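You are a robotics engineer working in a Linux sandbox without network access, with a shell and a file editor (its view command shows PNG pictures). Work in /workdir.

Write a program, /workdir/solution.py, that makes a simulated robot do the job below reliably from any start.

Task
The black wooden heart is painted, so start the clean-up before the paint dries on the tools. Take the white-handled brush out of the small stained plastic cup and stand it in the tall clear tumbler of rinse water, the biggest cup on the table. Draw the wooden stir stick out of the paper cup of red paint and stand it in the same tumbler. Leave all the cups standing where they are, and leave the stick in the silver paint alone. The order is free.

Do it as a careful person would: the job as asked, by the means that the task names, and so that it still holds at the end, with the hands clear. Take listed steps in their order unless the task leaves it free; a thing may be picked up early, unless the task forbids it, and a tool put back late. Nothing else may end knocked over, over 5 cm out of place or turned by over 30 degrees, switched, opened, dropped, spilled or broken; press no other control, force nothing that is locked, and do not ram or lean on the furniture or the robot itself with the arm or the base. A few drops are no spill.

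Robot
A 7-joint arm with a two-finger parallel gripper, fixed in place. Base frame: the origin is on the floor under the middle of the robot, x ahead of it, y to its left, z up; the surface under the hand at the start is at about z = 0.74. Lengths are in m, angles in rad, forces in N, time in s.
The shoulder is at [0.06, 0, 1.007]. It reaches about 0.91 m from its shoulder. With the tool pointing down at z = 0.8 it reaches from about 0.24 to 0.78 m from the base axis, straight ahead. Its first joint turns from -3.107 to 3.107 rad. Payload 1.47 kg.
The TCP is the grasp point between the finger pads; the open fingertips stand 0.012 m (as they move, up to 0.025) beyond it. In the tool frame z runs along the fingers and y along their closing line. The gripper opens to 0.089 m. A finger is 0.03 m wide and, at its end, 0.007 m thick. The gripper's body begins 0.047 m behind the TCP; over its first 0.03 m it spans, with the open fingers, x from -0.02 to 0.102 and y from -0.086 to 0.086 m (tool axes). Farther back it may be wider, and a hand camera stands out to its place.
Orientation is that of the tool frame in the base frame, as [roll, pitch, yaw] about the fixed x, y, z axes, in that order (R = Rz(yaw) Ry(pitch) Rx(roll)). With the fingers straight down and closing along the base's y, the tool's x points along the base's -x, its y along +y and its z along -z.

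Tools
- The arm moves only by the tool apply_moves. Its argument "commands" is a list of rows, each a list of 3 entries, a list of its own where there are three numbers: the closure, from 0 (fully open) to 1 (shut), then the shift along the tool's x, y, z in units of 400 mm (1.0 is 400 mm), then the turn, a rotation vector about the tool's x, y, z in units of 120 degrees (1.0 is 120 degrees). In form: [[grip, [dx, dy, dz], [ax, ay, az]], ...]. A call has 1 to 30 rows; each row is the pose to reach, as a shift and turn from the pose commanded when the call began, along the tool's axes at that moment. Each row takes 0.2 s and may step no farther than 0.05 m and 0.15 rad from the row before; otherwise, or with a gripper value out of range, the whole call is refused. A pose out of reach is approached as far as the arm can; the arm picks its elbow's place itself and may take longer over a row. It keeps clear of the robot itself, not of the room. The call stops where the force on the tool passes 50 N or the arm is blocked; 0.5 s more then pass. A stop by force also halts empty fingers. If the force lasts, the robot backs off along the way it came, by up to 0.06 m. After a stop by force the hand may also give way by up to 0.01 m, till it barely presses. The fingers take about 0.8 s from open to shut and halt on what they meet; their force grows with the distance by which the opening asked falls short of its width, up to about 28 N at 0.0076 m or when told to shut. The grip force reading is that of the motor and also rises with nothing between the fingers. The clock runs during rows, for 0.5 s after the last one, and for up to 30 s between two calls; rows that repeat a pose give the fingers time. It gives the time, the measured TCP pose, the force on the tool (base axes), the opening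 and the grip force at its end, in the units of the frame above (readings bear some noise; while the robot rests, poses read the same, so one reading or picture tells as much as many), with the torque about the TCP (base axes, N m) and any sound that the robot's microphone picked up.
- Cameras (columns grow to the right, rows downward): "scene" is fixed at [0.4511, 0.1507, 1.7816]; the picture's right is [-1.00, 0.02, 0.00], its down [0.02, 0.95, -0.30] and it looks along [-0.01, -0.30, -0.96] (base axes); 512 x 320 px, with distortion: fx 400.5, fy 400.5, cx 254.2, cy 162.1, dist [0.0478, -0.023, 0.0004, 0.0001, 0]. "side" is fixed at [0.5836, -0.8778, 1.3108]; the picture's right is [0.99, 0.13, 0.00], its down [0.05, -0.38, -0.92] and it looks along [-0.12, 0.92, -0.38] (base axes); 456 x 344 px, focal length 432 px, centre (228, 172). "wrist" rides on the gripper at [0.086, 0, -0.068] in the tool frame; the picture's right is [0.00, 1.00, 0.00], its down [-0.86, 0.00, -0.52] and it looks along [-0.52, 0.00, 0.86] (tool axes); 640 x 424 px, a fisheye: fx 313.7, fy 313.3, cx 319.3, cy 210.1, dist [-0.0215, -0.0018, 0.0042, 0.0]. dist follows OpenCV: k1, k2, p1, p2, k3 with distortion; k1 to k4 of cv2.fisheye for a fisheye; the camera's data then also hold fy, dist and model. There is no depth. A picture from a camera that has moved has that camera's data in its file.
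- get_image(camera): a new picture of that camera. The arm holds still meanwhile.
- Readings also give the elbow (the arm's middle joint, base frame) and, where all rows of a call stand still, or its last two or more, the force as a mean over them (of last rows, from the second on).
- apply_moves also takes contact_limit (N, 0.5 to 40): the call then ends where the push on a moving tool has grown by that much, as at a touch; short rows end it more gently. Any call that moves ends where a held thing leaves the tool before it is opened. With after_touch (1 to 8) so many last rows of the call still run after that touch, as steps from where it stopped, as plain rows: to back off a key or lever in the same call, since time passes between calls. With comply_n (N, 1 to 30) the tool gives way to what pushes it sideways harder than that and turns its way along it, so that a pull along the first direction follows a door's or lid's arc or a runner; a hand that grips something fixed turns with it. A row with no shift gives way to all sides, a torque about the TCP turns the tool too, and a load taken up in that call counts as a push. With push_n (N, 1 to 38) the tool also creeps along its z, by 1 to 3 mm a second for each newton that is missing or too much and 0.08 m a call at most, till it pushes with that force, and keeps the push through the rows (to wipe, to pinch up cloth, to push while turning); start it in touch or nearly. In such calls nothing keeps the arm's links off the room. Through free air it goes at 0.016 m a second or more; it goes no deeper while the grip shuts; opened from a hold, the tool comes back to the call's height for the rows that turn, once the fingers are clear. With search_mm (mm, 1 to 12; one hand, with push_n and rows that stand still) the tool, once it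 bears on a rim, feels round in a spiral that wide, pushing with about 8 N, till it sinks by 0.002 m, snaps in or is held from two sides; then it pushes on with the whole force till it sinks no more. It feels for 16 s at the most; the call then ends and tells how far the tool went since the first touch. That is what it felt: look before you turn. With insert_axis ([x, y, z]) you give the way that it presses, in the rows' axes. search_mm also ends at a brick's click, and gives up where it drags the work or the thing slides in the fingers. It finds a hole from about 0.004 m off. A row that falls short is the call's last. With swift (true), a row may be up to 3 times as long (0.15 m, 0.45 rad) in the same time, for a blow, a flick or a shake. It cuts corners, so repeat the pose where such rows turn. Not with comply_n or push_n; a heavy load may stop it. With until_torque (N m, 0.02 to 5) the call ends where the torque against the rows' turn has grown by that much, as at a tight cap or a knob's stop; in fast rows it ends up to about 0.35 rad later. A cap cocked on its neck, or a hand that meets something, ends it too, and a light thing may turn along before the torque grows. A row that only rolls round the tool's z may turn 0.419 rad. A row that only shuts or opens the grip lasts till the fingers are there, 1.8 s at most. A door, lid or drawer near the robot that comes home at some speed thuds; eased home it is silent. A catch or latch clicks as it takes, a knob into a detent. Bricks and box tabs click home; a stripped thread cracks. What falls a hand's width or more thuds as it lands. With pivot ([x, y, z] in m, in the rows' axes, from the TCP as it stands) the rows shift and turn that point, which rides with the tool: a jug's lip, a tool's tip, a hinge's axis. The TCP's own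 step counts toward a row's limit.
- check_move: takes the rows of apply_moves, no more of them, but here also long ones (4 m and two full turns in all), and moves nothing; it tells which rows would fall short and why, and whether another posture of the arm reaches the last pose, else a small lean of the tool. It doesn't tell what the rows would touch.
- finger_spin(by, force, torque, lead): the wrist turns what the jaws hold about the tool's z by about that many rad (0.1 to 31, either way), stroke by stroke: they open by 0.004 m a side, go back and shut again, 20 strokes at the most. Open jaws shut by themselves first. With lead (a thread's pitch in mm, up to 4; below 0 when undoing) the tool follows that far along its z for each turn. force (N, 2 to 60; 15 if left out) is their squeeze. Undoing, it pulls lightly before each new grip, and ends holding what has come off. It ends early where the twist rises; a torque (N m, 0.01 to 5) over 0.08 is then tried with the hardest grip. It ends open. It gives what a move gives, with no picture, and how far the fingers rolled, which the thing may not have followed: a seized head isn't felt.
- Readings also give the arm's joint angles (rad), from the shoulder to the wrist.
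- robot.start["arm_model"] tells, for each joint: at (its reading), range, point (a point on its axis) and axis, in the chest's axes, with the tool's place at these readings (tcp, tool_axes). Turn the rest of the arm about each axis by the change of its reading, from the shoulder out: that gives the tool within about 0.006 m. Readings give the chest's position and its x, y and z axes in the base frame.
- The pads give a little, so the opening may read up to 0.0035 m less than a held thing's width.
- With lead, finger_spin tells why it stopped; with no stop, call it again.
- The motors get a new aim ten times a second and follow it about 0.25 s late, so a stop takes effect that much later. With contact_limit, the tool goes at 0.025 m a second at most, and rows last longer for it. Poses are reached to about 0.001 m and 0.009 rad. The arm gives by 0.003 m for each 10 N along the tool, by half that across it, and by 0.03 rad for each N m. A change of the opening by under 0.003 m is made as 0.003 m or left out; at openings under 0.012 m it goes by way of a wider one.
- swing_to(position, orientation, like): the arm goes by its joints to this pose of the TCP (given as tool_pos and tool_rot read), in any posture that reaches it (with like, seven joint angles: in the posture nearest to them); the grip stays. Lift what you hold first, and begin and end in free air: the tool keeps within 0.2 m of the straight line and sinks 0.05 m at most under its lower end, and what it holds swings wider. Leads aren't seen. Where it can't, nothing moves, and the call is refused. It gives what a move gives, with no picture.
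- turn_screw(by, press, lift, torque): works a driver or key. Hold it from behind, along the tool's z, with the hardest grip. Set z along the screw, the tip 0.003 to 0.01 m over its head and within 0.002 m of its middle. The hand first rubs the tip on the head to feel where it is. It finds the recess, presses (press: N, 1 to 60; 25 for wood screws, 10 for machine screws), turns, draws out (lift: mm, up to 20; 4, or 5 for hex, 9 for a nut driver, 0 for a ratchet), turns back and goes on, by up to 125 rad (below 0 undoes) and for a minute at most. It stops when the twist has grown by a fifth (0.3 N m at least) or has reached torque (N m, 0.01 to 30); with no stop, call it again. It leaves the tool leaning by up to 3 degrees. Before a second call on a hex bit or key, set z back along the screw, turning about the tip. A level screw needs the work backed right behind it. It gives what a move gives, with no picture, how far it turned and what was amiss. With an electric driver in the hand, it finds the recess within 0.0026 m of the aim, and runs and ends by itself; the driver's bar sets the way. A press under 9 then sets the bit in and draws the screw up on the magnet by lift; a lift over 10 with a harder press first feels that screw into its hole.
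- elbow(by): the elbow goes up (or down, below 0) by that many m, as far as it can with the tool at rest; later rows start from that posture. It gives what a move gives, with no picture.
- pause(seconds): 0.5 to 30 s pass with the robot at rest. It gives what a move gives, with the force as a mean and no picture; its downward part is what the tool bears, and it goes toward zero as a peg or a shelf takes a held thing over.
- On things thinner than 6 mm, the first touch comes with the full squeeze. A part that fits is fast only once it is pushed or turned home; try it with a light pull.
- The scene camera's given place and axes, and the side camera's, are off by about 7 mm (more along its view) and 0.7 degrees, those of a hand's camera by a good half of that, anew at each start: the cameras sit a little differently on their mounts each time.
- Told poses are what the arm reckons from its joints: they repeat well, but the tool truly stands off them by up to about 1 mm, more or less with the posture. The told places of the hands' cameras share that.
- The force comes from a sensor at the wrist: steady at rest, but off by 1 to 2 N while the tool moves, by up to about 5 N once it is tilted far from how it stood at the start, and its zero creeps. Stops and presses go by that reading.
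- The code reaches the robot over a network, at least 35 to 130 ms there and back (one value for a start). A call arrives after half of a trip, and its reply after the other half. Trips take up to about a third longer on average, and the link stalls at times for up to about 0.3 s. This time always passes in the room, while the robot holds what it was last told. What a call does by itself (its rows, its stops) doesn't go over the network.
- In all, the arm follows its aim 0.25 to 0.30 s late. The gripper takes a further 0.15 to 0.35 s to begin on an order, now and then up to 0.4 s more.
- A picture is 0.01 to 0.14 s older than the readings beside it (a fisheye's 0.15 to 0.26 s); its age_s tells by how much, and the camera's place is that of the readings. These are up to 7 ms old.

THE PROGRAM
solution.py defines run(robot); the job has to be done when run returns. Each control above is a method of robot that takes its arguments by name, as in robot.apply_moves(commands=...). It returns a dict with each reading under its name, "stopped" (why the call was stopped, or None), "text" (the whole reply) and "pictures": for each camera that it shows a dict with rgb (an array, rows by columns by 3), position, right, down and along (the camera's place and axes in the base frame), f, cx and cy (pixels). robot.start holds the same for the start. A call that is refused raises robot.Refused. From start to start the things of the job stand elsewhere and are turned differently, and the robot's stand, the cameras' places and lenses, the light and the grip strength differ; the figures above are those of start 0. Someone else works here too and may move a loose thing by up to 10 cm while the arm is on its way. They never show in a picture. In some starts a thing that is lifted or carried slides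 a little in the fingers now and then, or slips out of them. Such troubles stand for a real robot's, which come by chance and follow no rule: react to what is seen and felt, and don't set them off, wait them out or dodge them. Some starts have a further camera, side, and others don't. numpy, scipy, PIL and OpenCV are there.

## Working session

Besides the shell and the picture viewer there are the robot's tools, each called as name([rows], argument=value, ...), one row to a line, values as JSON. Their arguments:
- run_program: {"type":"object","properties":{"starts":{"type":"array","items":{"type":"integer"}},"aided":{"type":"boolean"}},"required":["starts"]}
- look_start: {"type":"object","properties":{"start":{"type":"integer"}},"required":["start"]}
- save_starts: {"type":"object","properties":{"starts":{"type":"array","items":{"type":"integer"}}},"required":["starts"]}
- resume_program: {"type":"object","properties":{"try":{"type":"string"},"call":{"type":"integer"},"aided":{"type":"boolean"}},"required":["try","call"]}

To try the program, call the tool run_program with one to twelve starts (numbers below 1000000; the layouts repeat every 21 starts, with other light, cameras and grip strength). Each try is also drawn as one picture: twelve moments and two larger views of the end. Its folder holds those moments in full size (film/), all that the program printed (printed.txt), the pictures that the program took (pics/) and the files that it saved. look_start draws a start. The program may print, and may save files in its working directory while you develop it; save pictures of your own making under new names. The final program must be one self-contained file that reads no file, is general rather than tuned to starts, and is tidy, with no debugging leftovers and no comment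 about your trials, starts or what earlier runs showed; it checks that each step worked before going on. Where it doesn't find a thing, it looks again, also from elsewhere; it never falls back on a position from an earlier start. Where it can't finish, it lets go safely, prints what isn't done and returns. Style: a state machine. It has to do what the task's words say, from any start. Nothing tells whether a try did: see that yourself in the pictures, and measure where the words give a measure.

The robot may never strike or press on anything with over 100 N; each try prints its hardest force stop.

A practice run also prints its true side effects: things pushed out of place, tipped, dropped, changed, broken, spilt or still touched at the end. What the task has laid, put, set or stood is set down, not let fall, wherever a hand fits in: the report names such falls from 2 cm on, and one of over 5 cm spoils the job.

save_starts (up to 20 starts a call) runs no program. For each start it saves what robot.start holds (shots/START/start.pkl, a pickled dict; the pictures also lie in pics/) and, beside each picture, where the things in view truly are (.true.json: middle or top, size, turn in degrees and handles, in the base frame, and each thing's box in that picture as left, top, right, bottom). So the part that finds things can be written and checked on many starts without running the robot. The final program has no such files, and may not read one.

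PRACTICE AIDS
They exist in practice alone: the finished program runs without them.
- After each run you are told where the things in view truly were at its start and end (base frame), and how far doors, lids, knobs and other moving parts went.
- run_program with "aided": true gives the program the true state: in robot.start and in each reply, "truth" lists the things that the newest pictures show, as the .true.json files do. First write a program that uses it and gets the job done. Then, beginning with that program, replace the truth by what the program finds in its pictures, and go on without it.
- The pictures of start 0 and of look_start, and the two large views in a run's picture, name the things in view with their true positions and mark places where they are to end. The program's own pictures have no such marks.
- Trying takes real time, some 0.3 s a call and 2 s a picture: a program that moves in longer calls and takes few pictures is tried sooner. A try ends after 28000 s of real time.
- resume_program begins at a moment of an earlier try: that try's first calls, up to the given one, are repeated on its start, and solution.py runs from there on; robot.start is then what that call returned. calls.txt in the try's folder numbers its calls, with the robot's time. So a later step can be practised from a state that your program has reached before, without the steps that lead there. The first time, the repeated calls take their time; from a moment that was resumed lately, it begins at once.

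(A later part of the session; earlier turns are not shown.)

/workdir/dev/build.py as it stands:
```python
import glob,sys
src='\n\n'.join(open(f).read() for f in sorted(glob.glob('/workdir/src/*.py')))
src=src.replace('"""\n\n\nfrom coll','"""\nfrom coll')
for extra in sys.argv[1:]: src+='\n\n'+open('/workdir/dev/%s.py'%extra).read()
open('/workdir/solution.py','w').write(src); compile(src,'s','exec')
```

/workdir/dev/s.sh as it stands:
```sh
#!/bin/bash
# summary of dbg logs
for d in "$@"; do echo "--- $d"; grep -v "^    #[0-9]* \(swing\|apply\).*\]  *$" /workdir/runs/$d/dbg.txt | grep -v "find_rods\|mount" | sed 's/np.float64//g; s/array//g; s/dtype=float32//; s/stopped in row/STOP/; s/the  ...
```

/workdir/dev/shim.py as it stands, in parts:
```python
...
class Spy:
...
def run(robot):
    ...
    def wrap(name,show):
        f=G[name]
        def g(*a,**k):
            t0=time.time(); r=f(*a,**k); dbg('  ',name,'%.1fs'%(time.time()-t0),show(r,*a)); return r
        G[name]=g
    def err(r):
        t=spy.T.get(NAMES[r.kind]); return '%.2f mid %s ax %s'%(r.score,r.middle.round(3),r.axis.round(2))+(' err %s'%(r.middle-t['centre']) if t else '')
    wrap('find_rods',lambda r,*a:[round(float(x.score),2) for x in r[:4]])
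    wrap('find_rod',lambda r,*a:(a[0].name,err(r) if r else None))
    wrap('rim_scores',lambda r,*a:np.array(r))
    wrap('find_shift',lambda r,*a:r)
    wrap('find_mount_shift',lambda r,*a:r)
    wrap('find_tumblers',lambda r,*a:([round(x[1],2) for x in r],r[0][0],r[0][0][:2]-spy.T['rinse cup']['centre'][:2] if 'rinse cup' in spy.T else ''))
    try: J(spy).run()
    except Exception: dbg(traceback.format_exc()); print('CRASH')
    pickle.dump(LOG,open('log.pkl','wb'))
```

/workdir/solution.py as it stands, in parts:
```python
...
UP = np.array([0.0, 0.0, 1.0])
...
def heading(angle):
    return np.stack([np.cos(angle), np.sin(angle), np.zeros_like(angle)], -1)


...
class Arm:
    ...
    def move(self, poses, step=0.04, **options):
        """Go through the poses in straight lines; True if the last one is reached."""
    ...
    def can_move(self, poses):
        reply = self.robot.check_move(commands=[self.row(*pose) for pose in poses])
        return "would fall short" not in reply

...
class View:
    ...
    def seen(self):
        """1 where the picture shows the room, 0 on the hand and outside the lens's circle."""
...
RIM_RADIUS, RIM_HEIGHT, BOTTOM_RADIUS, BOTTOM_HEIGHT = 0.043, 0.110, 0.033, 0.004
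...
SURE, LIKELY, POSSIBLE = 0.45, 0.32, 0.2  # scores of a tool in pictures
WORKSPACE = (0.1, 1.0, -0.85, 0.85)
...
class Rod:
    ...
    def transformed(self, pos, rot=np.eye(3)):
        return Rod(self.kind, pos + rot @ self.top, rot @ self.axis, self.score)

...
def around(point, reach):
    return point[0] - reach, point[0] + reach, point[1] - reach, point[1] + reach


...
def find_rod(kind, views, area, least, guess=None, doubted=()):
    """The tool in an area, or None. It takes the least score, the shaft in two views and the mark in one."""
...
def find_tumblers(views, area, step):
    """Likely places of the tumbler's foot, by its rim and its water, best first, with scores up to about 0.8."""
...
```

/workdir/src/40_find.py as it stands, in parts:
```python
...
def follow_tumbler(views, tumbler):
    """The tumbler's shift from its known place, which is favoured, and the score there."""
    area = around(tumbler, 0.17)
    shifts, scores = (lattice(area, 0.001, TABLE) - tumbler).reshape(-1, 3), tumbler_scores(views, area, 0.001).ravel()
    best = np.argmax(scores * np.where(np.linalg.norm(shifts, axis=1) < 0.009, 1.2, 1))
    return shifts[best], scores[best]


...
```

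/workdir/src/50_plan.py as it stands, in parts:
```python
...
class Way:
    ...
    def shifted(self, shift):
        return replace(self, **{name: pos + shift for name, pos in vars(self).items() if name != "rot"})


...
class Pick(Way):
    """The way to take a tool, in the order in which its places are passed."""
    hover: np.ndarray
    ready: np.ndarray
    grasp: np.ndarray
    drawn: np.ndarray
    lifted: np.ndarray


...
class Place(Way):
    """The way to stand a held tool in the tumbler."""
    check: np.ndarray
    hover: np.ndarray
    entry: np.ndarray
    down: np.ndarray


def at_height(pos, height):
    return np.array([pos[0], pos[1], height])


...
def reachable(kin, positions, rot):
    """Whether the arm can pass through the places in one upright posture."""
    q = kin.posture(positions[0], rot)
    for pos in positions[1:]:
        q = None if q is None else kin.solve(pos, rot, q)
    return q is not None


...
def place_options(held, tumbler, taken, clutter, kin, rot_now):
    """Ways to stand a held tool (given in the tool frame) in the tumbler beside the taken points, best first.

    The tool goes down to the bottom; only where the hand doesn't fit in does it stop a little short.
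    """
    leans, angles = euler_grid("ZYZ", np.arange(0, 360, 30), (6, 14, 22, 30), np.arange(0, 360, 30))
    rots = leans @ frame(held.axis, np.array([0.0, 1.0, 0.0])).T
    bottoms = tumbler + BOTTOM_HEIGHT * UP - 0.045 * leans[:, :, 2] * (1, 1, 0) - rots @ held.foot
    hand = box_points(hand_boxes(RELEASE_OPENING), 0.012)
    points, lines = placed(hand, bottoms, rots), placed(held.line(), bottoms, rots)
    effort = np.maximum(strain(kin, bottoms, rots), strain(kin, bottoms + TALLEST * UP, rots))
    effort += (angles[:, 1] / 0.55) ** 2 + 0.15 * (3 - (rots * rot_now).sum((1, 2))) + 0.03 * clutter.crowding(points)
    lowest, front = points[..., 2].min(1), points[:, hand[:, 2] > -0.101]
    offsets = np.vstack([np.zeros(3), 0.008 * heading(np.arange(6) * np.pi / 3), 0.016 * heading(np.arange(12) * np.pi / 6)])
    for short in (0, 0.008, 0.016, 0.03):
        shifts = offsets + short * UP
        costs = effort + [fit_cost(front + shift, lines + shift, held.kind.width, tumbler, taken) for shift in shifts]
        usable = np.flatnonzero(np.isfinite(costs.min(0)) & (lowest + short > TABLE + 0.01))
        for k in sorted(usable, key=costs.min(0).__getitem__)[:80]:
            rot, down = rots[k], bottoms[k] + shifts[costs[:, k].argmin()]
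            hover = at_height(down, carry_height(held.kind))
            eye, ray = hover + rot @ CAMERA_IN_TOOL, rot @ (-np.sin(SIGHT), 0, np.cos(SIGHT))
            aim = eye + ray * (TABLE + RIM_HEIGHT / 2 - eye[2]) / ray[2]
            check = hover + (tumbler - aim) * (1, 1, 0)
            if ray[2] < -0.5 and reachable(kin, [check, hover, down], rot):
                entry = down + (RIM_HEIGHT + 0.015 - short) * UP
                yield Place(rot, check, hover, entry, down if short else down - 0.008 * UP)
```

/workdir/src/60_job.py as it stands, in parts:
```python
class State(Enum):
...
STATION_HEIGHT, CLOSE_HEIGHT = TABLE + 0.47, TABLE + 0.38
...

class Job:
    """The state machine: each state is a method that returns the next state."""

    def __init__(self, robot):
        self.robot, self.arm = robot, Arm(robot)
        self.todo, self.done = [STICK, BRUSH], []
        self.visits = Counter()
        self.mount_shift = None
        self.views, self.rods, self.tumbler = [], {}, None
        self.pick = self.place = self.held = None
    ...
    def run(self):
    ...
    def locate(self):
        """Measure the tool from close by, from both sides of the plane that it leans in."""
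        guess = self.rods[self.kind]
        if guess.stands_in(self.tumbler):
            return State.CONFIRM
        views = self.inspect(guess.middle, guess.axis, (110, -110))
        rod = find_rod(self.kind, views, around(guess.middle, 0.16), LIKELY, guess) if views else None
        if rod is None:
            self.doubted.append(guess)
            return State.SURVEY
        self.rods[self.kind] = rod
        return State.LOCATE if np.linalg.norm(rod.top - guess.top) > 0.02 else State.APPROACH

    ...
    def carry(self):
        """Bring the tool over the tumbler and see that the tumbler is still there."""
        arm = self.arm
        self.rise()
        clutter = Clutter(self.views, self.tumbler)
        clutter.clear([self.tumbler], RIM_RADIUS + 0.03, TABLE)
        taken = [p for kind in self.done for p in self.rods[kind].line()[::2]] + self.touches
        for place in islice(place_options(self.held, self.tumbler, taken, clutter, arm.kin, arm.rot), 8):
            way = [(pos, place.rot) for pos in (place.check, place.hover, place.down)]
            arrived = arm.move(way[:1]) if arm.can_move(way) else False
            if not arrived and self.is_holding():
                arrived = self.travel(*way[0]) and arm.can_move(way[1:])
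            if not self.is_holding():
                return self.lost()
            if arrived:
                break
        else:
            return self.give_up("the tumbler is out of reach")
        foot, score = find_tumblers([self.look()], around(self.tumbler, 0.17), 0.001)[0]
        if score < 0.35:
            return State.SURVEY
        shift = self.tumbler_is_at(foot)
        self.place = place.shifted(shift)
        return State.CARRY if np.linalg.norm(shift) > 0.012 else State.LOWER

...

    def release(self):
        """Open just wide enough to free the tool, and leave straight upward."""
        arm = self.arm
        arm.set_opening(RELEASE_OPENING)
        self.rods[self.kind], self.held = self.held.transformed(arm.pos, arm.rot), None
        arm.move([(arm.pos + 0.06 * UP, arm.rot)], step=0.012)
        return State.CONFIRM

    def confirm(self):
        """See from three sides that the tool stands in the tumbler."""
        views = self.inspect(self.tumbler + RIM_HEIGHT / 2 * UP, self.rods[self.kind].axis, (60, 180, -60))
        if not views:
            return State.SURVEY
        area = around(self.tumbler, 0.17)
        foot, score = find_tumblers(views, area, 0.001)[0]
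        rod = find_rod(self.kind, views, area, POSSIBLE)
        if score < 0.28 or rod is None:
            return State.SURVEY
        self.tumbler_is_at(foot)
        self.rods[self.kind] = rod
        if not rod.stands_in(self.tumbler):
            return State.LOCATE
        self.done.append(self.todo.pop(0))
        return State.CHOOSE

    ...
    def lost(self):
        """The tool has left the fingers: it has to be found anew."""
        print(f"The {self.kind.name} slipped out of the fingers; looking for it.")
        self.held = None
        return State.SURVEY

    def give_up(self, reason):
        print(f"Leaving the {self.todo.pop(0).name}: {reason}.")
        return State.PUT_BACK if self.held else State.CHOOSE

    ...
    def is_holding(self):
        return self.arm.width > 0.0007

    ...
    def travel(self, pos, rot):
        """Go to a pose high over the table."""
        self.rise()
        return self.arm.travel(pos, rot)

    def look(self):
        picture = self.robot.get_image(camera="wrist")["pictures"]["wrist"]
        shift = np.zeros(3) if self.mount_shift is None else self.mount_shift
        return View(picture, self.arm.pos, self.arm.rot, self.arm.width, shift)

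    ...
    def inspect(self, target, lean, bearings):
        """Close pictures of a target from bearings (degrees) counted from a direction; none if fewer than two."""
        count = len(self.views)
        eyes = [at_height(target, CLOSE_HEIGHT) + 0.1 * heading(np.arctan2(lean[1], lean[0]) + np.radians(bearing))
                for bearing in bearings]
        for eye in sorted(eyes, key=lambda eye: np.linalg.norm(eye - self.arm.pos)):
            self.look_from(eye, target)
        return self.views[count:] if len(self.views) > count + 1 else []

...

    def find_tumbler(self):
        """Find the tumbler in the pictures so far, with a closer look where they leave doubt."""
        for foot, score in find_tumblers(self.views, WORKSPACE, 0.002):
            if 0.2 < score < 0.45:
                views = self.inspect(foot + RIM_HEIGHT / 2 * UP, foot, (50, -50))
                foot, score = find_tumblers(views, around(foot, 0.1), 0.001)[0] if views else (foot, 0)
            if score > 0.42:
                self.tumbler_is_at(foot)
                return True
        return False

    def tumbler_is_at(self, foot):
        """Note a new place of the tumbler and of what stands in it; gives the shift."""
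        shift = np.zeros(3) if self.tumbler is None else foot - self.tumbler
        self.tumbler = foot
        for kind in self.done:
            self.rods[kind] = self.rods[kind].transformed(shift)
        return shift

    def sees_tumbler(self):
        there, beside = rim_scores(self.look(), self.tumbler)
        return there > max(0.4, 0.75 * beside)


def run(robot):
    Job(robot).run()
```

```bash
cd /workdir; python3 - <<'E'
s=open('src/50_plan.py').read()
s=s.replace('''    check: np.ndarray
    hover: np.ndarray
    entry''','''    hover: np.ndarray
    entry''')
i=s.index("            eye, ray = hover + rot")
s=s[:i]+'''            if reachable(kin, [hover, down], rot):
                entry = down + (RIM_HEIGHT + 0.015 - short) * UP
                yield Place(rot, hover, entry, down if short else down - 0.008 * UP)
'''
open('src/50_plan.py','w').write(s)

s=open('src/60_job.py').read()
i=s.index("            way = [(pos, place.rot) for pos in (place.check"); j=s.index("    def release")
s=s[:i]+'''            way = [(place.hover, place.rot), (place.down, place.rot)]
            arrived = arm.can_move(way) and arm.move(way[:1])
            if not arrived and self.is_holding():
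                arrived = self.travel(*way[0]) and arm.can_move(way[1:])
            if not self.is_holding():
                return self.lost()
            if arrived:
                break
        else:
            return self.give_up("the tumbler is out of reach")
        shift = self.track_tumbler([self.look()])
        if shift is None:
            return State.SURVEY
        self.place = place.shifted(shift)
        return State.LOWER if is_slight(shift) else State.CARRY

    def lower(self):
        """Lower the tool into the tumbler by touch, till it stands on the bottom."""
        arm, place = self.arm, self.place
        shift = self.track_tumbler([self.look()]) if arm.move([(place.entry, place.rot)], step=0.03) else None
        stands = is_slight(shift)
        if stands:
            down = place.down + shift
            if arm.move([(place.entry + shift, place.rot), (down + 0.028 * UP, place.rot)], 0.005, contact_limit=2.5):
                arm.move([(down, place.rot)], step=0.002, contact_limit=2.5)
            foot, short = self.held.transformed(arm.pos, arm.rot).foot, arm.pos[2] - down[2]
            again = any(abs(foot[2] - touch[2]) < 0.003 for touch in self.touches)
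            self.touches.append(foot)
            stands = short < (0.045 if again else 0.02) and is_slight(self.track_tumbler([self.look()]))
        if not self.is_holding():
            return self.lost()
        return State.RELEASE if stands else State.CARRY

'''+s[j:]
i=s.index("        if not views:\n            return State.SURVEY\n        area"); j=s.index("        self.rods[self.kind] = rod\n        if not rod.stands_in")
s=s[:i]+'''        if not views or self.track_tumbler(views) is None:
            return State.SURVEY
        rod = find_rod(self.kind, views, around(self.tumbler, 0.17), POSSIBLE)
        if rod is None:
            return State.SURVEY
'''+s[j:]
i=s.index("    def find_tumbler(self)"); j=s.index("def run(robot)")
s=s[:i]+'''    def find_tumbler(self):
        """Find the tumbler in the pictures so far, with a closer look where they leave doubt."""
        found = find_tumblers(self.views, WORKSPACE)
        if self.tumbler is not None:
            found = sorted(found + [(self.tumbler, 0.3)], key=lambda place: -place[1])
        for foot, score in found:
            views = self.inspect(foot + RIM_HEIGHT / 2 * UP, foot, (50, -50)) if 0.22 < score < 0.45 else []
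            if views:
                shift, score = follow_tumbler(views, foot)
                foot = foot + shift
            if score > 0.42:
                self.tumbler_is_at(foot)
                return True
        return False

    def track_tumbler(self, views):
        """Bring the tumbler's place up to date from close pictures; gives its shift, or None if it isn't seen."""
        shift, score = follow_tumbler(views, self.tumbler)
        if score < 0.36:
            return None
        self.tumbler_is_at(self.tumbler + shift)
        return shift

    def tumbler_is_at(self, foot):
        """Note a new place of the tumbler and of what stands in it."""
        for kind in self.done:
            self.rods[kind] = self.rods[kind].transformed(foot - self.tumbler)
        self.tumbler = foot


'''+s[j:]
s=s.replace('''class Job:
''','''def is_slight(shift):
    return shift is not None and np.linalg.norm(shift) < 0.012


class Job:
''')
s=s.replace('''        eyes = [at_height(target, CLOSE_HEIGHT) + 0.1 * heading(np.arctan2(lean[1], lean[0]) + np.radians(bearing))
                for bearing in bearings]
''','''        above = at_height(target, STATION_HEIGHT if self.held else CLOSE_HEIGHT)
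        eyes = above + 0.1 * heading(np.arctan2(lean[1], lean[0]) + np.radians(bearings))
''')
open('src/60_job.py','w').write(s)

s=open('dev/shim.py').read()
s=s.replace("    wrap('rim_scores',lambda r,*a:np.array(r))\n","    wrap('follow_tumbler',lambda r,*a:('%.2f'%r[1],(r[0][:2]*1000).round(),'err',((a[1]+r[0])[:2]-spy.T['rinse cup']['centre'][:2]).round(3)*1000 if 'rinse cup' in spy.T else ''))\n")
open('dev/shim.py','w').write(s)
E
python3 dev/build.py shim; python3 -m pyflakes solution.py 2>/dev/null | head
```

```text
(no output)
```

run_program(starts=[41,46,47,48,50,52,53,54,55,56], aided=true)

```text
start 41: the program ran to its end; ended at 114 s after 72 calls; force stops 0; side effects: none; picture: runs/012_start41/film.png
truly, at the start (base frame, m): art brush middle [0.822, -0.017, 0.814], turned 179.0 degrees; rinse cup middle [0.296, -0.009, 0.795], turned 76.0 degrees; red stir stick middle [0.577, -0.104, 0.791], turned -20.0 degrees; pearl paint flip lid middle [0.557, -0.248, 0.836], turned to -0.0 degrees (shut 0.0, open 150.0)
truly, at the end (base frame, m): art brush middle [0.291, 0.012, 0.818], turned -121.0 degrees; rinse cup middle [0.296, -0.009, 0.795], turned 76.0 degrees; red stir stick middle [0.288, -0.008, 0.79], turned -13.0 degrees; pearl paint flip lid middle [0.557, -0.248, 0.836], turned to -0.0 degrees (shut 0.0, open 150.0); pearl paint cap middle [0.557, -0.248, 0.824], turned -5.0 degrees; red paint cup middle [0.585, -0.088, 0.768], turned -5.0 degrees; gold paint flip lid middle [0.532, -0.304, 0.836], turned to -0.0 degrees (shut 0.0, open 150.0); red paint tube middle [0.623, 0.01, 0.83], turned 173.0 degrees; gold paint cap middle [0.532, -0.304, 0.824], turned -1.0 degrees
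truly, parts that move: pearl paint flip lid turns from 0 (shut) to 150 (open) degrees: -0 at the start, -0 to -0 on the way, -0 at the end; gold paint flip lid turns from 0 (shut) to 150 (open) degrees: -0 at the start, -0 to -0 on the way, -0 at the end
The stir stick stands in the tumbler.
The brush stands in the tumbler.

start 46: the program ran to its end; ended at 122 s after 85 calls; force stops 0; side effects: none; picture: runs/012_start46/film.png
truly, at the start (base frame, m): art brush middle [0.822, -0.067, 0.814], turned 179.0 degrees; rinse cup middle [0.229, -0.063, 0.795], turned 163.0 degrees; red stir stick middle [0.577, -0.154, 0.791], turned -20.0 degrees; pearl paint flip lid middle [0.557, -0.298, 0.836], turned to -0.0 degrees (shut 0.0, open 150.0); red paint tube middle [0.623, -0.04, 0.83], turned 173.0 degrees; pearl paint cap middle [0.557, -0.298, 0.824], turned -5.0 degrees; red paint cup middle [0.585, -0.139, 0.768], turned -6.0 degrees; gold paint flip lid middle [0.532, -0.354, 0.836], turned to -0.0 degrees (shut 0.0, open 150.0); gold paint cap middle [0.532, -0.354, 0.824], turned -1.0 degrees; texture paste tube middle [0.68, -0.011, 0.837], turned 169.0 degrees; pearl paint bottle middle [0.557, -0.298, 0.784], turned -5.0 degrees; gold paint cup middle [0.647, -0.158, 0.768], turned -10.0 degrees; tube cap middle [0.623, -0.04, 0.751], turned 173.0 degrees; gold paint bottle middle [0.532, -0.354, 0.784], turned -1.0 degrees
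truly, at the end (base frame, m): art brush middle [0.217, -0.046, 0.817], turned -113.0 degrees; rinse cup middle [0.229, -0.063, 0.795], turned 163.0 degrees; red stir stick middle [0.215, -0.069, 0.796], turned -48.0 degrees; pearl paint flip lid middle [0.557, -0.298, 0.836], turned to -0.0 degrees (shut 0.0, open 150.0); pearl paint cap middle [0.557, -0.298, 0.824], turned -5.0 degrees; gold paint flip lid middle [0.532, -0.354, 0.836], turned to -0.0 degrees (shut 0.0, open 150.0); red paint cup middle [0.585, -0.138, 0.768], turned -4.0 degrees; red paint tube middle [0.623, -0.04, 0.83], turned 173.0 degrees; gold paint cap middle [0.532, -0.354, 0.824], turned -1.0 degrees
truly, parts that move: pearl paint flip lid turns from 0 (shut) to 150 (open) degrees: -0 at the start, -0 to -0 on the way, -0 at the end; gold paint flip lid turns from 0 (shut) to 150 (open) degrees: -0 at the start, -0 to -0 on the way, -0 at the end
The stir stick stands in the tumbler.
The brush stands in the tumbler.

start 47: the program ran to its end; ended at 198 s after 129 calls; force stops 0; side effects: none; picture: runs/012_start47/film.png
truly, at the start (base frame, m): art brush middle [0.872, -0.067, 0.814], turned 179.0 degrees; rinse cup middle [0.383, -0.243, 0.795], turned 125.0 degrees; red stir stick middle [0.627, -0.154, 0.791], turned -20.0 degrees; pearl paint flip lid middle [0.607, -0.298, 0.836], turned to -0.0 degrees (shut 0.0, open 150.0); gold paint flip lid middle [0.582, -0.354, 0.836], turned to -0.0 degrees (shut 0.0, open 150.0); pearl paint cap middle [0.607, -0.298, 0.824], turned -5.0 degrees; gold paint cap middle [0.582, -0.354, 0.824], turned -1.0 degrees; pearl paint bottle middle [0.607, -0.298, 0.784], turned -5.0 degrees; gold paint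 bottle middle [0.582, -0.354, 0.784], turned -1.0 degrees; red paint cup middle [0.635, -0.139, 0.768], turned -6.0 degrees; red paint tube middle [0.673, -0.04, 0.83], turned 173.0 degrees
truly, at the end (base frame, m): art brush middle [0.867, -0.069, 0.814], turned -175.0 degrees; rinse cup middle [0.383, -0.243, 0.795], turned 125.0 degrees; red stir stick middle [0.38, -0.244, 0.791], turned -76.0 degrees; alcohol bottle cap middle [0.963, -0.06, 0.902], turned -77.0 degrees; texture paste tube middle [0.73, -0.011, 0.837], turned 169.0 degrees; alcohol bottle middle [0.963, -0.06, 0.823], turned -77.0 degrees; silver stir stick middle [0.782, -0.096, 0.791], turned 87.0 degrees; stained cup middle [0.875, -0.094, 0.771], turned -21.0 degrees; red paint tube middle [0.673, -0.04, 0.83], turned 173.0 degrees; silver paint cup middle [0.764, -0.095, 0.768], turned -14.0 degrees; tube cap middle [0.73, -0.011, 0.754], turned 169.0 degrees; tube cap middle [0.673, -0.04, 0.751], turned 173.0 degrees; gold paint cup middle [0.697, -0.158, 0.768], turned -10.0 degrees; red paint cup middle [0.635, -0.138, 0.768], turned -6.0 degrees; pearl paint flip lid middle [0.607, -0.298, 0.836], turned to -0.0 degrees (shut 0.0, open 150.0); pearl paint cap middle [0.607, -0.298, 0.824], turned -5.0 degrees
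truly, parts that move: pearl paint flip lid turns from 0 (shut) to 150 (open) degrees: -0 at the start, -0 to -0 on the way, -0 at the end; gold paint flip lid turns from 0 (shut) to 150 (open) degrees: -0 at the start, -0 to -0 on the way, -0 at the end
Leaving the brush: too many attempts.
The stir stick stands in the tumbler.
NOT DONE: the brush is not seen standing in the tumbler.

start 48: the program ran to its end; ended at 121 s after 72 calls; force stops 0; side effects: none; picture: runs/012_start48/film.png
truly, at the start (base frame, m): art brush middle [0.822, -0.017, 0.814], turned 179.0 degrees; rinse cup middle [0.366, -0.083, 0.795], turned -12.0 degrees; red stir stick middle [0.577, -0.104, 0.791], turned -20.0 degrees; pearl paint flip lid middle [0.557, -0.248, 0.836], turned to -0.0 degrees (shut 0.0, open 150.0); pearl paint cap middle [0.557, -0.248, 0.824], turned -5.0 degrees; gold paint flip lid middle [0.532, -0.304, 0.836], turned to -0.0 degrees (shut 0.0, open 150.0); gold paint cap middle [0.532, -0.304, 0.824], turned -1.0 degrees; red paint tube middle [0.623, 0.01, 0.83], turned 173.0 degrees; red paint cup middle [0.585, -0.089, 0.768], turned -6.0 degrees; pearl paint bottle middle [0.557, -0.248, 0.784], turned -5.0 degrees; gold paint bottle middle [0.532, -0.304, 0.784], turned -1.0 degrees; gold paint cup middle [0.647, -0.108, 0.768], turned -10.0 degrees; texture paste tube middle [0.68, 0.039, 0.837], turned 169.0 degrees; tube cap middle [0.623, 0.01, 0.751], turned 173.0 degrees
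truly, at the end (base frame, m): art brush middle [0.358, -0.056, 0.822], turned -116.0 degrees; rinse cup middle [0.366, -0.083, 0.795], turned -12.0 degrees; red stir stick middle [0.365, -0.086, 0.79], turned -29.0 degrees; pearl paint flip lid middle [0.557, -0.248, 0.836], turned to -0.0 degrees (shut 0.0, open 150.0); pearl paint cap middle [0.557, -0.248, 0.824], turned -5.0 degrees; gold paint flip lid middle [0.532, -0.304, 0.836], turned to -0.0 degrees (shut 0.0, open 150.0); gold paint cap middle [0.532, -0.304, 0.824], turned -1.0 degrees; pearl paint bottle middle [0.557, -0.248, 0.784], turned -5.0 degrees; red paint cup middle [0.585, -0.088, 0.768], turned -5.0 degrees; gold paint bottle middle [0.532, -0.304, 0.784], turned -1.0 degrees; red paint tube middle [0.623, 0.01, 0.83], turned 173.0 degrees; gold paint cup middle [0.647, -0.108, 0.768], turned -10.0 degrees; tube cap middle [0.623, 0.01, 0.751], turned 173.0 degrees; texture paste tube middle [0.68, 0.039, 0.837], turned 169.0 degrees
truly, parts that move: pearl paint flip lid turns from 0 (shut) to 150 (open) degrees: -0 at the start, -0 to -0 on the way, -0 at the end; gold paint flip lid turns from 0 (shut) to 150 (open) degrees: -0 at the start, -0 to -0 on the way, -0 at the end
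The stir stick stands in the tumbler.
The brush stands in the tumbler.

start 50: the program ran to its end; ended at 122 s after 76 calls; force stops 0; side effects: none; picture: runs/012_start50/film.png
truly, at the start (base frame, m): art brush middle [0.872, -0.017, 0.814], turned 179.0 degrees; rinse cup middle [0.399, -0.092, 0.795], turned -33.0 degrees; red stir stick middle [0.627, -0.104, 0.791], turned -20.0 degrees; red paint tube middle [0.673, 0.01, 0.83], turned 173.0 degrees; texture paste tube middle [0.73, 0.039, 0.837], turned 169.0 degrees; red paint cup middle [0.635, -0.089, 0.768], turned -6.0 degrees; tube cap middle [0.673, 0.01, 0.751], turned 173.0 degrees; pearl paint flip lid middle [0.607, -0.248, 0.836], turned to -0.0 degrees (shut 0.0, open 150.0)
truly, at the end (base frame, m): art brush middle [0.402, -0.066, 0.82], turned -148.0 degrees; rinse cup middle [0.399, -0.092, 0.795], turned -33.0 degrees; red stir stick middle [0.398, -0.095, 0.79], turned -19.0 degrees; pearl paint flip lid middle [0.607, -0.248, 0.836], turned to -0.0 degrees (shut 0.0, open 150.0); pearl paint cap middle [0.607, -0.248, 0.824], turned -5.0 degrees; gold paint flip lid middle [0.582, -0.304, 0.836], turned to -0.0 degrees (shut 0.0, open 150.0); gold paint cap middle [0.582, -0.304, 0.824], turned -1.0 degrees; pearl paint bottle middle [0.607, -0.248, 0.784], turned -5.0 degrees; red paint cup middle [0.635, -0.088, 0.768], turned -5.0 degrees; gold paint bottle middle [0.582, -0.304, 0.784], turned -1.0 degrees; red paint tube middle [0.673, 0.01, 0.83], turned 173.0 degrees
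truly, parts that move: pearl paint flip lid turns from 0 (shut) to 150 (open) degrees: -0 at the start, -0 to -0 on the way, -0 at the end; gold paint flip lid turns from 0 (shut) to 150 (open) degrees: -0 at the start, -0 to -0 on the way, -0 at the end
The stir stick stands in the tumbler.
The brush stands in the tumbler.

start 52: the program ran to its end; ended at 134 s after 80 calls; force stops 0; side effects: none; picture: runs/012_start52/film.png
truly, at the start (base frame, m): art brush middle [0.872, -0.067, 0.814], turned 179.0 degrees; rinse cup middle [0.48, -0.072, 0.795], turned -118.0 degrees; red stir stick middle [0.627, -0.154, 0.791], turned -20.0 degrees; red paint tube middle [0.673, -0.04, 0.83], turned 173.0 degrees; pearl paint flip lid middle [0.607, -0.298, 0.836], turned to -0.0 degrees (shut 0.0, open 150.0); pearl paint cap middle [0.607, -0.298, 0.824], turned -5.0 degrees; red paint cup middle [0.635, -0.139, 0.768], turned -6.0 degrees; texture paste tube middle [0.73, -0.011, 0.837], turned 169.0 degrees; gold paint flip lid middle [0.582, -0.354, 0.836], turned to -0.0 degrees (shut 0.0, open 150.0); gold paint cap middle [0.582, -0.354, 0.824], turned -1.0 degrees; pearl paint bottle middle [0.607, -0.298, 0.784], turned -5.0 degrees; tube cap middle [0.673, -0.04, 0.751], turned 173.0 degrees; gold paint cup middle [0.697, -0.158, 0.768], turned -10.0 degrees
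truly, at the end (base frame, m): art brush middle [0.487, -0.061, 0.813], turned 106.0 degrees; rinse cup middle [0.48, -0.072, 0.795], turned -118.0 degrees; red stir stick middle [0.488, -0.077, 0.791], turned -98.0 degrees; red paint tube middle [0.673, -0.04, 0.83], turned 173.0 degrees; red paint cup middle [0.636, -0.139, 0.768], turned -6.0 degrees; pearl paint flip lid middle [0.607, -0.298, 0.836], turned to -0.0 degrees (shut 0.0, open 150.0); pearl paint cap middle [0.607, -0.298, 0.824], turned -5.0 degrees; gold paint flip lid middle [0.582, -0.354, 0.836], turned to -0.0 degrees (shut 0.0, open 150.0); tube cap middle [0.673, -0.04, 0.751], turned 173.0 degrees; gold paint cap middle [0.582, -0.354, 0.824], turned -1.0 degrees; texture paste tube middle [0.73, -0.011, 0.837], turned 169.0 degrees; pearl paint bottle middle [0.607, -0.298, 0.784], turned -5.0 degrees; gold paint cup middle [0.697, -0.158, 0.768], turned -10.0 degrees; gold paint bottle middle [0.582, -0.354, 0.784], turned -1.0 degrees; tube cap middle [0.73, -0.011, 0.754], turned 169.0 degrees
truly, parts that move: pearl paint flip lid turns from 0 (shut) to 150 (open) degrees: -0 at the start, -0 to -0 on the way, -0 at the end; gold paint flip lid turns from 0 (shut) to 150 (open) degrees: -0 at the start, -0 to -0 on the way, -0 at the end
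Leaving the stir stick: it is out of reach.
NOT DONE: the stir stick is not seen standing in the tumbler.
The brush stands in the tumbler.

start 53: the program ran to its end; ended at 114 s after 72 calls; force stops 0; side effects: none; picture: runs/012_start53/film.png
truly, at the start (base frame, m): art brush middle [0.822, -0.017, 0.814], turned 179.0 degrees; rinse cup middle [0.285, -0.042, 0.795], turned 9.0 degrees; red stir stick middle [0.577, -0.104, 0.791], turned -20.0 degrees; red paint tube middle [0.623, 0.01, 0.83], turned 173.0 degrees; texture paste tube middle [0.68, 0.039, 0.837], turned 169.0 degrees; red paint cup middle [0.585, -0.089, 0.768], turned -6.0 degrees; tube cap middle [0.623, 0.01, 0.751], turned 173.0 degrees; pearl paint flip lid middle [0.557, -0.248, 0.836], turned to -0.0 degrees (shut 0.0, open 150.0)
truly, at the end (base frame, m): art brush middle [0.265, -0.023, 0.821], turned -105.0 degrees; rinse cup middle [0.285, -0.042, 0.795], turned 9.0 degrees; red stir stick middle [0.286, -0.045, 0.79], turned -20.0 degrees; pearl paint flip lid middle [0.557, -0.248, 0.836], turned to -0.0 degrees (shut 0.0, open 150.0); pearl paint cap middle [0.557, -0.248, 0.824], turned -5.0 degrees; gold paint flip lid middle [0.532, -0.304, 0.836], turned to -0.0 degrees (shut 0.0, open 150.0); gold paint cap middle [0.532, -0.304, 0.824], turned -1.0 degrees; red paint cup middle [0.585, -0.089, 0.768], turned -6.0 degrees; pearl paint bottle middle [0.557, -0.248, 0.784], turned -5.0 degrees; gold paint bottle middle [0.532, -0.304, 0.784], turned -1.0 degrees; red paint tube middle [0.623, 0.01, 0.83], turned 173.0 degrees
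truly, parts that move: pearl paint flip lid turns from 0 (shut) to 150 (open) degrees: -0 at the start, -0 to -0 on the way, -0 at the end; gold paint flip lid turns from 0 (shut) to 150 (open) degrees: -0 at the start, -0 to -0 on the way, -0 at the end
The stir stick stands in the tumbler.
The brush stands in the tumbler.

start 54: the program ran to its end; ended at 122 s after 72 calls; force stops 0; side effects: none; picture: runs/012_start54/film.png
truly, at the start (base frame, m): art brush middle [0.822, -0.017, 0.814], turned 179.0 degrees; rinse cup middle [0.354, -0.1, 0.795], turned 53.0 degrees; red stir stick middle [0.577, -0.104, 0.791], turned -20.0 degrees; tote lid middle [0.525, 0.495, 0.886], turned -90.0 degrees; red paint tube middle [0.623, 0.01, 0.83], turned 173.0 degrees; texture paste tube middle [0.68, 0.039, 0.837], turned 169.0 degrees; tube cap middle [0.623, 0.01, 0.751], turned 173.0 degrees; tube cap middle [0.68, 0.039, 0.754], turned 169.0 degrees
truly, at the end (base frame, m): art brush middle [0.367, -0.096, 0.813], turned -135.0 degrees; rinse cup middle [0.354, -0.1, 0.795], turned 53.0 degrees; red stir stick middle [0.352, -0.102, 0.79], turned -70.0 degrees; pearl paint flip lid middle [0.557, -0.248, 0.836], turned to -0.0 degrees (shut 0.0, open 150.0); pearl paint cap middle [0.557, -0.248, 0.824], turned -5.0 degrees; gold paint flip lid middle [0.532, -0.304, 0.836], turned to -0.0 degrees (shut 0.0, open 150.0); gold paint cap middle [0.532, -0.304, 0.824], turned -1.0 degrees; red paint cup middle [0.585, -0.088, 0.768], turned -5.0 degrees; pearl paint bottle middle [0.557, -0.248, 0.784], turned -5.0 degrees; red paint tube middle [0.623, 0.01, 0.83], turned 173.0 degrees; gold paint bottle middle [0.532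, -0.304, 0.784], turned -1.0 degrees; gold paint cup middle [0.647, -0.108, 0.768], turned -10.0 degrees; tube cap middle [0.623, 0.01, 0.751], turned 173.0 degrees
truly, parts that move: pearl paint flip lid turns from 0 (shut) to 150 (open) degrees: -0 at the start, -0 to -0 on the way, -0 at the end; gold paint flip lid turns from 0 (shut) to 150 (open) degrees: -0 at the start, -0 to -0 on the way, -0 at the end
The stir stick stands in the tumbler.
The brush stands in the tumbler.

start 55: the program ran to its end; ended at 121 s after 80 calls; force stops 0; side effects: none; picture: runs/012_start55/film.png
truly, at the start (base frame, m): art brush middle [0.822, -0.017, 0.814], turned 179.0 degrees; rinse cup middle [0.287, -0.147, 0.795], turned -66.0 degrees; red stir stick middle [0.577, -0.104, 0.791], turned -20.0 degrees; red paint tube middle [0.623, 0.01, 0.83], turned 173.0 degrees; texture paste tube middle [0.68, 0.039, 0.837], turned 169.0 degrees; tote lid middle [0.525, 0.495, 0.886], turned -90.0 degrees; tube cap middle [0.623, 0.01, 0.751], turned 173.0 degrees
truly, at the end (base frame, m): art brush middle [0.298, -0.141, 0.813], turned -138.0 degrees; rinse cup middle [0.287, -0.147, 0.795], turned -66.0 degrees; red stir stick middle [0.284, -0.145, 0.79], turned -92.0 degrees; pearl paint flip lid middle [0.557, -0.248, 0.836], turned to -0.0 degrees (shut 0.0, open 150.0); gold paint flip lid middle [0.532, -0.304, 0.836], turned to -0.0 degrees (shut 0.0, open 150.0); pearl paint cap middle [0.557, -0.248, 0.824], turned -5.0 degrees; gold paint cap middle [0.532, -0.304, 0.824], turned -1.0 degrees; pearl paint bottle middle [0.557, -0.248, 0.784], turned -5.0 degrees; gold paint bottle middle [0.532, -0.304, 0.784], turned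 -1.0 degrees; red paint cup middle [0.586, -0.089, 0.768], turned -6.0 degrees; red paint tube middle [0.623, 0.01, 0.83], turned 173.0 degrees
truly, parts that move: pearl paint flip lid turns from 0 (shut) to 150 (open) degrees: -0 at the start, -0 to -0 on the way, -0 at the end; gold paint flip lid turns from 0 (shut) to 150 (open) degrees: -0 at the start, -0 to -0 on the way, -0 at the end
The stir stick stands in the tumbler.
The brush stands in the tumbler.

start 56: the program ran to its end; ended at 344 s after 168 calls; force stops 0; side effects: none; picture: runs/012_start56/film.png
truly, at the start (base frame, m): art brush middle [0.872, -0.067, 0.814], turned 179.0 degrees; rinse cup middle [0.427, -0.066, 0.795], turned 24.0 degrees; red stir stick middle [0.627, -0.154, 0.791], turned -20.0 degrees; red paint tube middle [0.673, -0.04, 0.83], turned 173.0 degrees; texture paste tube middle [0.73, -0.011, 0.837], turned 169.0 degrees; tube cap middle [0.673, -0.04, 0.751], turned 173.0 degrees; red paint cup middle [0.635, -0.139, 0.768], turned -6.0 degrees; tube cap middle [0.73, -0.011, 0.754], turned 169.0 degrees; tote lid middle [0.575, 0.445, 0.886], turned -90.0 degrees; gold paint cup middle [0.697, -0.158, 0.768], turned -10.0 degrees
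truly, at the end (base frame, m): art brush middle [0.448, -0.056, 0.819], turned -177.0 degrees; rinse cup middle [0.427, -0.066, 0.795], turned 24.0 degrees; red stir stick middle [0.42, -0.062, 0.791], turned -103.0 degrees; red paint tube middle [0.673, -0.04, 0.83], turned 173.0 degrees; red paint cup middle [0.635, -0.137, 0.768], turned -3.0 degrees; pearl paint flip lid middle [0.607, -0.298, 0.836], turned to -0.0 degrees (shut 0.0, open 150.0); pearl paint cap middle [0.607, -0.298, 0.824], turned -5.0 degrees; gold paint flip lid middle [0.582, -0.354, 0.836], turned to -0.0 degrees (shut 0.0, open 150.0); gold paint cap middle [0.582, -0.354, 0.824], turned -1.0 degrees; pearl paint bottle middle [0.607, -0.298, 0.784], turned -5.0 degrees; tube cap middle [0.673, -0.04, 0.751], turned 173.0 degrees; texture paste tube middle [0.73, -0.011, 0.837], turned 169.0 degrees
truly, parts that move: pearl paint flip lid turns from 0 (shut) to 150 (open) degrees: -0 at the start, -0 to -0 on the way, -0 at the end; gold paint flip lid turns from 0 (shut) to 150 (open) degrees: -0 at the start, -0 to -0 on the way, -0 at the end; alcohol sprayer trigger turns from 0 (shut) to 20 (open) degrees: -0 at the start, -0 to -0 on the way, -0 at the end
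Leaving the stir stick: it is out of reach.
NOT DONE: the stir stick is not seen standing in the tumbler.
The brush stands in the tumbler.
```

```bash
cd /workdir; W=200 dev/s.sh 012_start47 | head -120
```

```text
--- 012_start47
== survey stir stick 0.0
 find_rod 5.8s ('stir stick', '0.71 mid [ 0.628 -0.152 0.783] ax [-0.26 -0.52 0.81] err [ 0.0007 0.0017 -0.0081]')
 find_rod 8.2s ('brush', '0.62 mid [ 0.876 -0.066 0.808] ax [0. 0.48 0.88] err [ 0.0041 0.0009 -0.006 ]')
 find_tumblers 1.7s ([np.float32(0.5), np.float32(0.26), np.float32(0.22)], ([ 0.384, -0.238, 0.74 ]), ([0.001, 0.005]))
== locate stir stick 9.8
 find_rod 1.8s ('stir stick', '0.77 mid [ 0.627 -0.152 0.787] ax [-0.26 -0.53 0.8 ] err [ 0. 0.0019 -0.0038]')
== approach stir stick 23.0
 find_shift 0.0s (([0., 0., 0.], ), (0.7857795471985203))
 pick z [ 0.1963 0.3989 -0.8958] x [0.3955 0.8037 0.4445] slant 10.0
== grasp stir stick 30.2
== draw stir stick 34.5
== carry stir stick 39.1
 inhand middle true [ 0.0079 -0.0002 0.0406] est [ 0.008 -0.0005 0.0454]
 follow_tumbler 0.1s ('0.72', ([-2., -3.]), 'err', ([-1., 2.]))
 place z [-0.0348 -0.0623 -0.9974] x [ 0.4989 0.8637 -0.0714] axis [-0.0523 -0.0905 0.9945] foot [ 0.0064 0.011 -0.004 ]
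== lower stir stick 41.7
 inhand middle true [ 0.0077 -0. 0.0413] est [ 0.008 -0.0005 0.0454]
 follow_tumbler 0.1s ('0.71', ([1., 0.]), 'err', ([-0., 2.]))
 #29 apply 52.0 [0.3842, -0.2395, 0.8424] [-0.6, -0.0, -0.0, 2.5, -0.1, 0.7, -1.6] 0.0096 [0.3, 0.1, 0.8] STOP 14: touch
 inhand middle true [ 0.0082 -0.0001 0.0409] est [ 0.008 -0.0005 0.0454]
 follow_tumbler 0.1s ('0.62', ([ 1., -1.]), 'err', ([1., 1.]))
== release stir stick 52.0
== confirm stir stick 55.5
 follow_tumbler 0.3s ('0.74', ([0., 1.]), 'err', ([1., 2.]))
 find_rod 0.6s ('stir stick', '0.37 mid [ 0.383 -0.242 0.784] ax [-0.28 -0.55 0.79] err [ 0.001 0.0043 -0.0055]')
== choose brush 65.5
== locate brush 65.5
 find_rod 1.5s ('brush', '0.70 mid [ 0.872 -0.067 0.817] ax [0.01 0.48 0.88] err [0.0002 0.0003 0.0034]')
== approach brush 70.3
 find_shift 0.0s (([-0.005, 0. , 0. ], ), (0.7614999340739664))
 pick z [ 0.4943 -0.1499 -0.8563] x [-0.7201 -0.6225 -0.3066] slant 35.0
== grasp brush 80.5
== draw brush 85.9
== carry brush 89.8
 inhand middle true [ 0.0415 -0.0003 0.0684] est [ 0.0384 -0.0002 0.0558]
 follow_tumbler 0.1s ('0.38', ([167., -75.]), 'err', ([168., -73.]))
 place z [ 0.4174 0.2399 -0.8765] x [-0.7587 -0.4388 -0.4814] axis [0.0905 0.0523 0.9945] foot [ 0.0098 -0.0104 -0.004 ]
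== carry brush 94.0
 inhand middle true [0.0415 0.0001 0.0679] est [ 0.0384 -0.0002 0.0558]
 follow_tumbler 0.1s ('0.36', ([138., 161.]), 'err', ([306., 88.]))
 place z [ 0.4174 0.2399 -0.8765] x [-0.7587 -0.4388 -0.4814] axis [0.0905 0.0523 0.9945] foot [ 0.0098 -0.0104 -0.004 ]
== survey brush 96.9
 inhand middle true [0.0416 0.0001 0.0702] est [ 0.0384 -0.0002 0.0558]
 inhand middle true [0.0423 0.0002 0.0708] est [ 0.0384 -0.0002 0.0558]
 inhand middle true [ 0.0436 -0. 0.0737] est [ 0.0384 -0.0002 0.0558]
 inhand middle true [ 0.043 -0.0007 0.074 ] est [ 0.0384 -0.0002 0.0558]
 find_tumblers 1.2s ([np.float32(0.51), np.float32(0.26), np.float32(0.22)], ([ 0.384, -0.238, 0.74 ]), ([0.001, 0.005]))
== carry brush 107.2
 inhand middle true [ 0.0432 -0.0009 0.0738] est [ 0.0384 -0.0002 0.0558]
 follow_tumbler 0.1s ('0.49', ([-2., -1.]), 'err', ([-1., 4.]))
 place z [-0.3281 0.4187 -0.8468] x [ 0.3825 -0.7607 -0.5244] axis [0.0523 0.0905 0.9945] foot [ 0.0115 -0.0121 -0.004 ]
== lower brush 111.9
 inhand middle true [ 0.0431 -0.0001 0.0748] est [ 0.0384 -0.0002 0.0558]
 follow_tumbler 0.1s ('0.63', ([ 1., -2.]), 'err', ([-0., 2.]))
 #75 apply 119.9 [0.4019, -0.2403, 0.9094] [-0.7, 0.3, 0.1, 1.8, 0.1, 1.6, 0.4] 0.0056 [0.1, 0.1, 0.4] STOP 3: touch
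== carry brush 119.9
 inhand middle true [ 0.0439 -0.0004 0.0743] est [ 0.0384 -0.0002 0.0558]
 follow_tumbler 0.2s ('0.26', ([-69., 157.]), 'err', ([-69., 159.]))
 place z [-0.3281 0.4187 -0.8468] x [ 0.3825 -0.7607 -0.5244] axis [0.0523 0.0905 0.9945] foot [ 0.0105 -0.0101 -0.004 ]
== survey brush 123.6
 inhand middle true [0.0435 0.0004 0.0755] est [ 0.0384 -0.0002 0.0558]
 inhand middle true [0.0434 0.0002 0.0742] est [ 0.0384 -0.0002 0.0558]
 inhand middle true [ 0.0435 -0.0006 0.0757] est [ 0.0384 -0.0002 0.0558]
 inhand middle true [ 0.0443 -0.0003 0.0765] est [ 0.0384 -0.0002 0.0558]
 find_tumblers 1.3s ([np.float32(0.52), np.float32(0.25), np.float32(0.21)], ([ 0.384, -0.238, 0.74 ]), ([0.001, 0.005]))
== carry brush 133.0
 inhand middle true [0.0441 0.0002 0.0767] est [ 0.0384 -0.0002 0.0558]
 follow_tumbler 0.1s ('0.25', ([-75., 161.]), 'err', ([-74., 166.]))
 place z [-0.3281 0.4187 -0.8468] x [ 0.3825 -0.7607 -0.5244] axis [0.0523 0.0905 0.9945] foot [ 0.0095 -0.0131 -0.004 ]
== survey brush 138.7
 inhand middle true [ 0.0444 -0.0007 0.0772] est [ 0.0384 -0.0002 0.0558]
 inhand middle true [ 0.0444 -0.0001 0.0778] est [ 0.0384 -0.0002 0.0558]
 inhand middle true [ 0.0451 -0.0004 0.0778] est [ 0.0384 -0.0002 0.0558]
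 inhand middle true [ 0.0452 -0.0003 0.0793] est [ 0.0384 -0.0002 0.0558]
 find_tumblers 1.3s ([np.float32(0.52), np.float32(0.25), np.float32(0.22)], ([ 0.384, -0.238, 0.74 ]), ([0.001, 0.005]))
== carry brush 147.6
 inhand middle true [0.044 0.0001 0.0793] est [ 0.0384 -0.0002 0.0558]
 follow_tumbler 0.1s ('0.26', ([-74., 160.]), 'err', ([-73., 165.]))
 place z [-0.3281 0.4187 -0.8468] x [ 0.3825 -0.7607 -0.5244] axis [0.0523 0.0905 0.9945] foot [ 0.0095 -0.0131 -0.004 ]
== survey brush 153.4
 inhand middle true [0.0444 0.0001 0.0792] est [ 0.0384 -0.0002 0.0558]
 inhand middle true [0.0445 0.0003 0.079 ] est [ 0.0384 -0.0002 0.0558]
 inhand middle true [ 0.0441 -0.0007 0.0806] est [ 0.0384 -0.0002 0.0558]
 inhand middle true [ 0.0446 -0.0002 0.0803] est [ 0.0384 -0.0002 0.0558]
 find_tumblers 1.2s ([np.float32(0.52), np.float32(0.25), np.float32(0.22)], ([ 0.384, -0.238, 0.74 ]), ([0.001, 0.005]))
== carry brush 162.1
 inhand middle true [ 0.0453 -0.0011 0.0805] est [ 0.0384 -0.0002 0.0558]
 follow_tumbler 0.1s ('0.25', ([-73., 158.]), 'err', ([-72., 163.]))
 place z [-0.3281 0.4187 -0.8468] x [ 0.3825 -0.7607 -0.5244] axis [0.0523 0.0905 0.9945] foot [ 0.0095 -0.0131 -0.004 ]
== survey brush 167.6
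 inhand middle true [ 0.046 -0.0006 0.0814] est [ 0.0384 -0.0002 0.0558]
 inhand middle true [0.0457 0.0001 0.0818] est [ 0.0384 -0.0002 0.0558]
 inhand middle true [ 0.0452 -0.0003 0.0824] est [ 0.0384 -0.0002 0.0558]
 inhand middle true [0.046 0.0001 0.0836] est [ 0.0384 -0.0002 0.0558]
 find_tumblers 1.1s ([np.float32(0.58), np.float32(0.25), np.float32(0.21)], ([ 0.386, -0.24 , 0.74 ]), ([0.003, 0.003]))
== carry brush 177.6
 inhand middle true [0.0459 0.0001 0.0834] est [ 0.0384 -0.0002 0.0558]
 follow_tumbler 0.1s ('0.25', ([-72., 160.]), 'err', ([-69., 163.]))
 place z [-0.3281 0.4187 -0.8468] x [ 0.3825 -0.7607 -0.5244] axis [0.0523 0.0905 0.9945] foot [ 0.0075 -0.0111 -0.004 ]
== put_back 182.1
 #126 apply 193.1 [0.8714, -0.0256, 0.9043] [0.0, 1.0, -0.1, 0.9, -0.1, 0.7, 2.6] 0.0048 [0.0, 0.4, 1.2] STOP 19: touch
== choose 196.8
```

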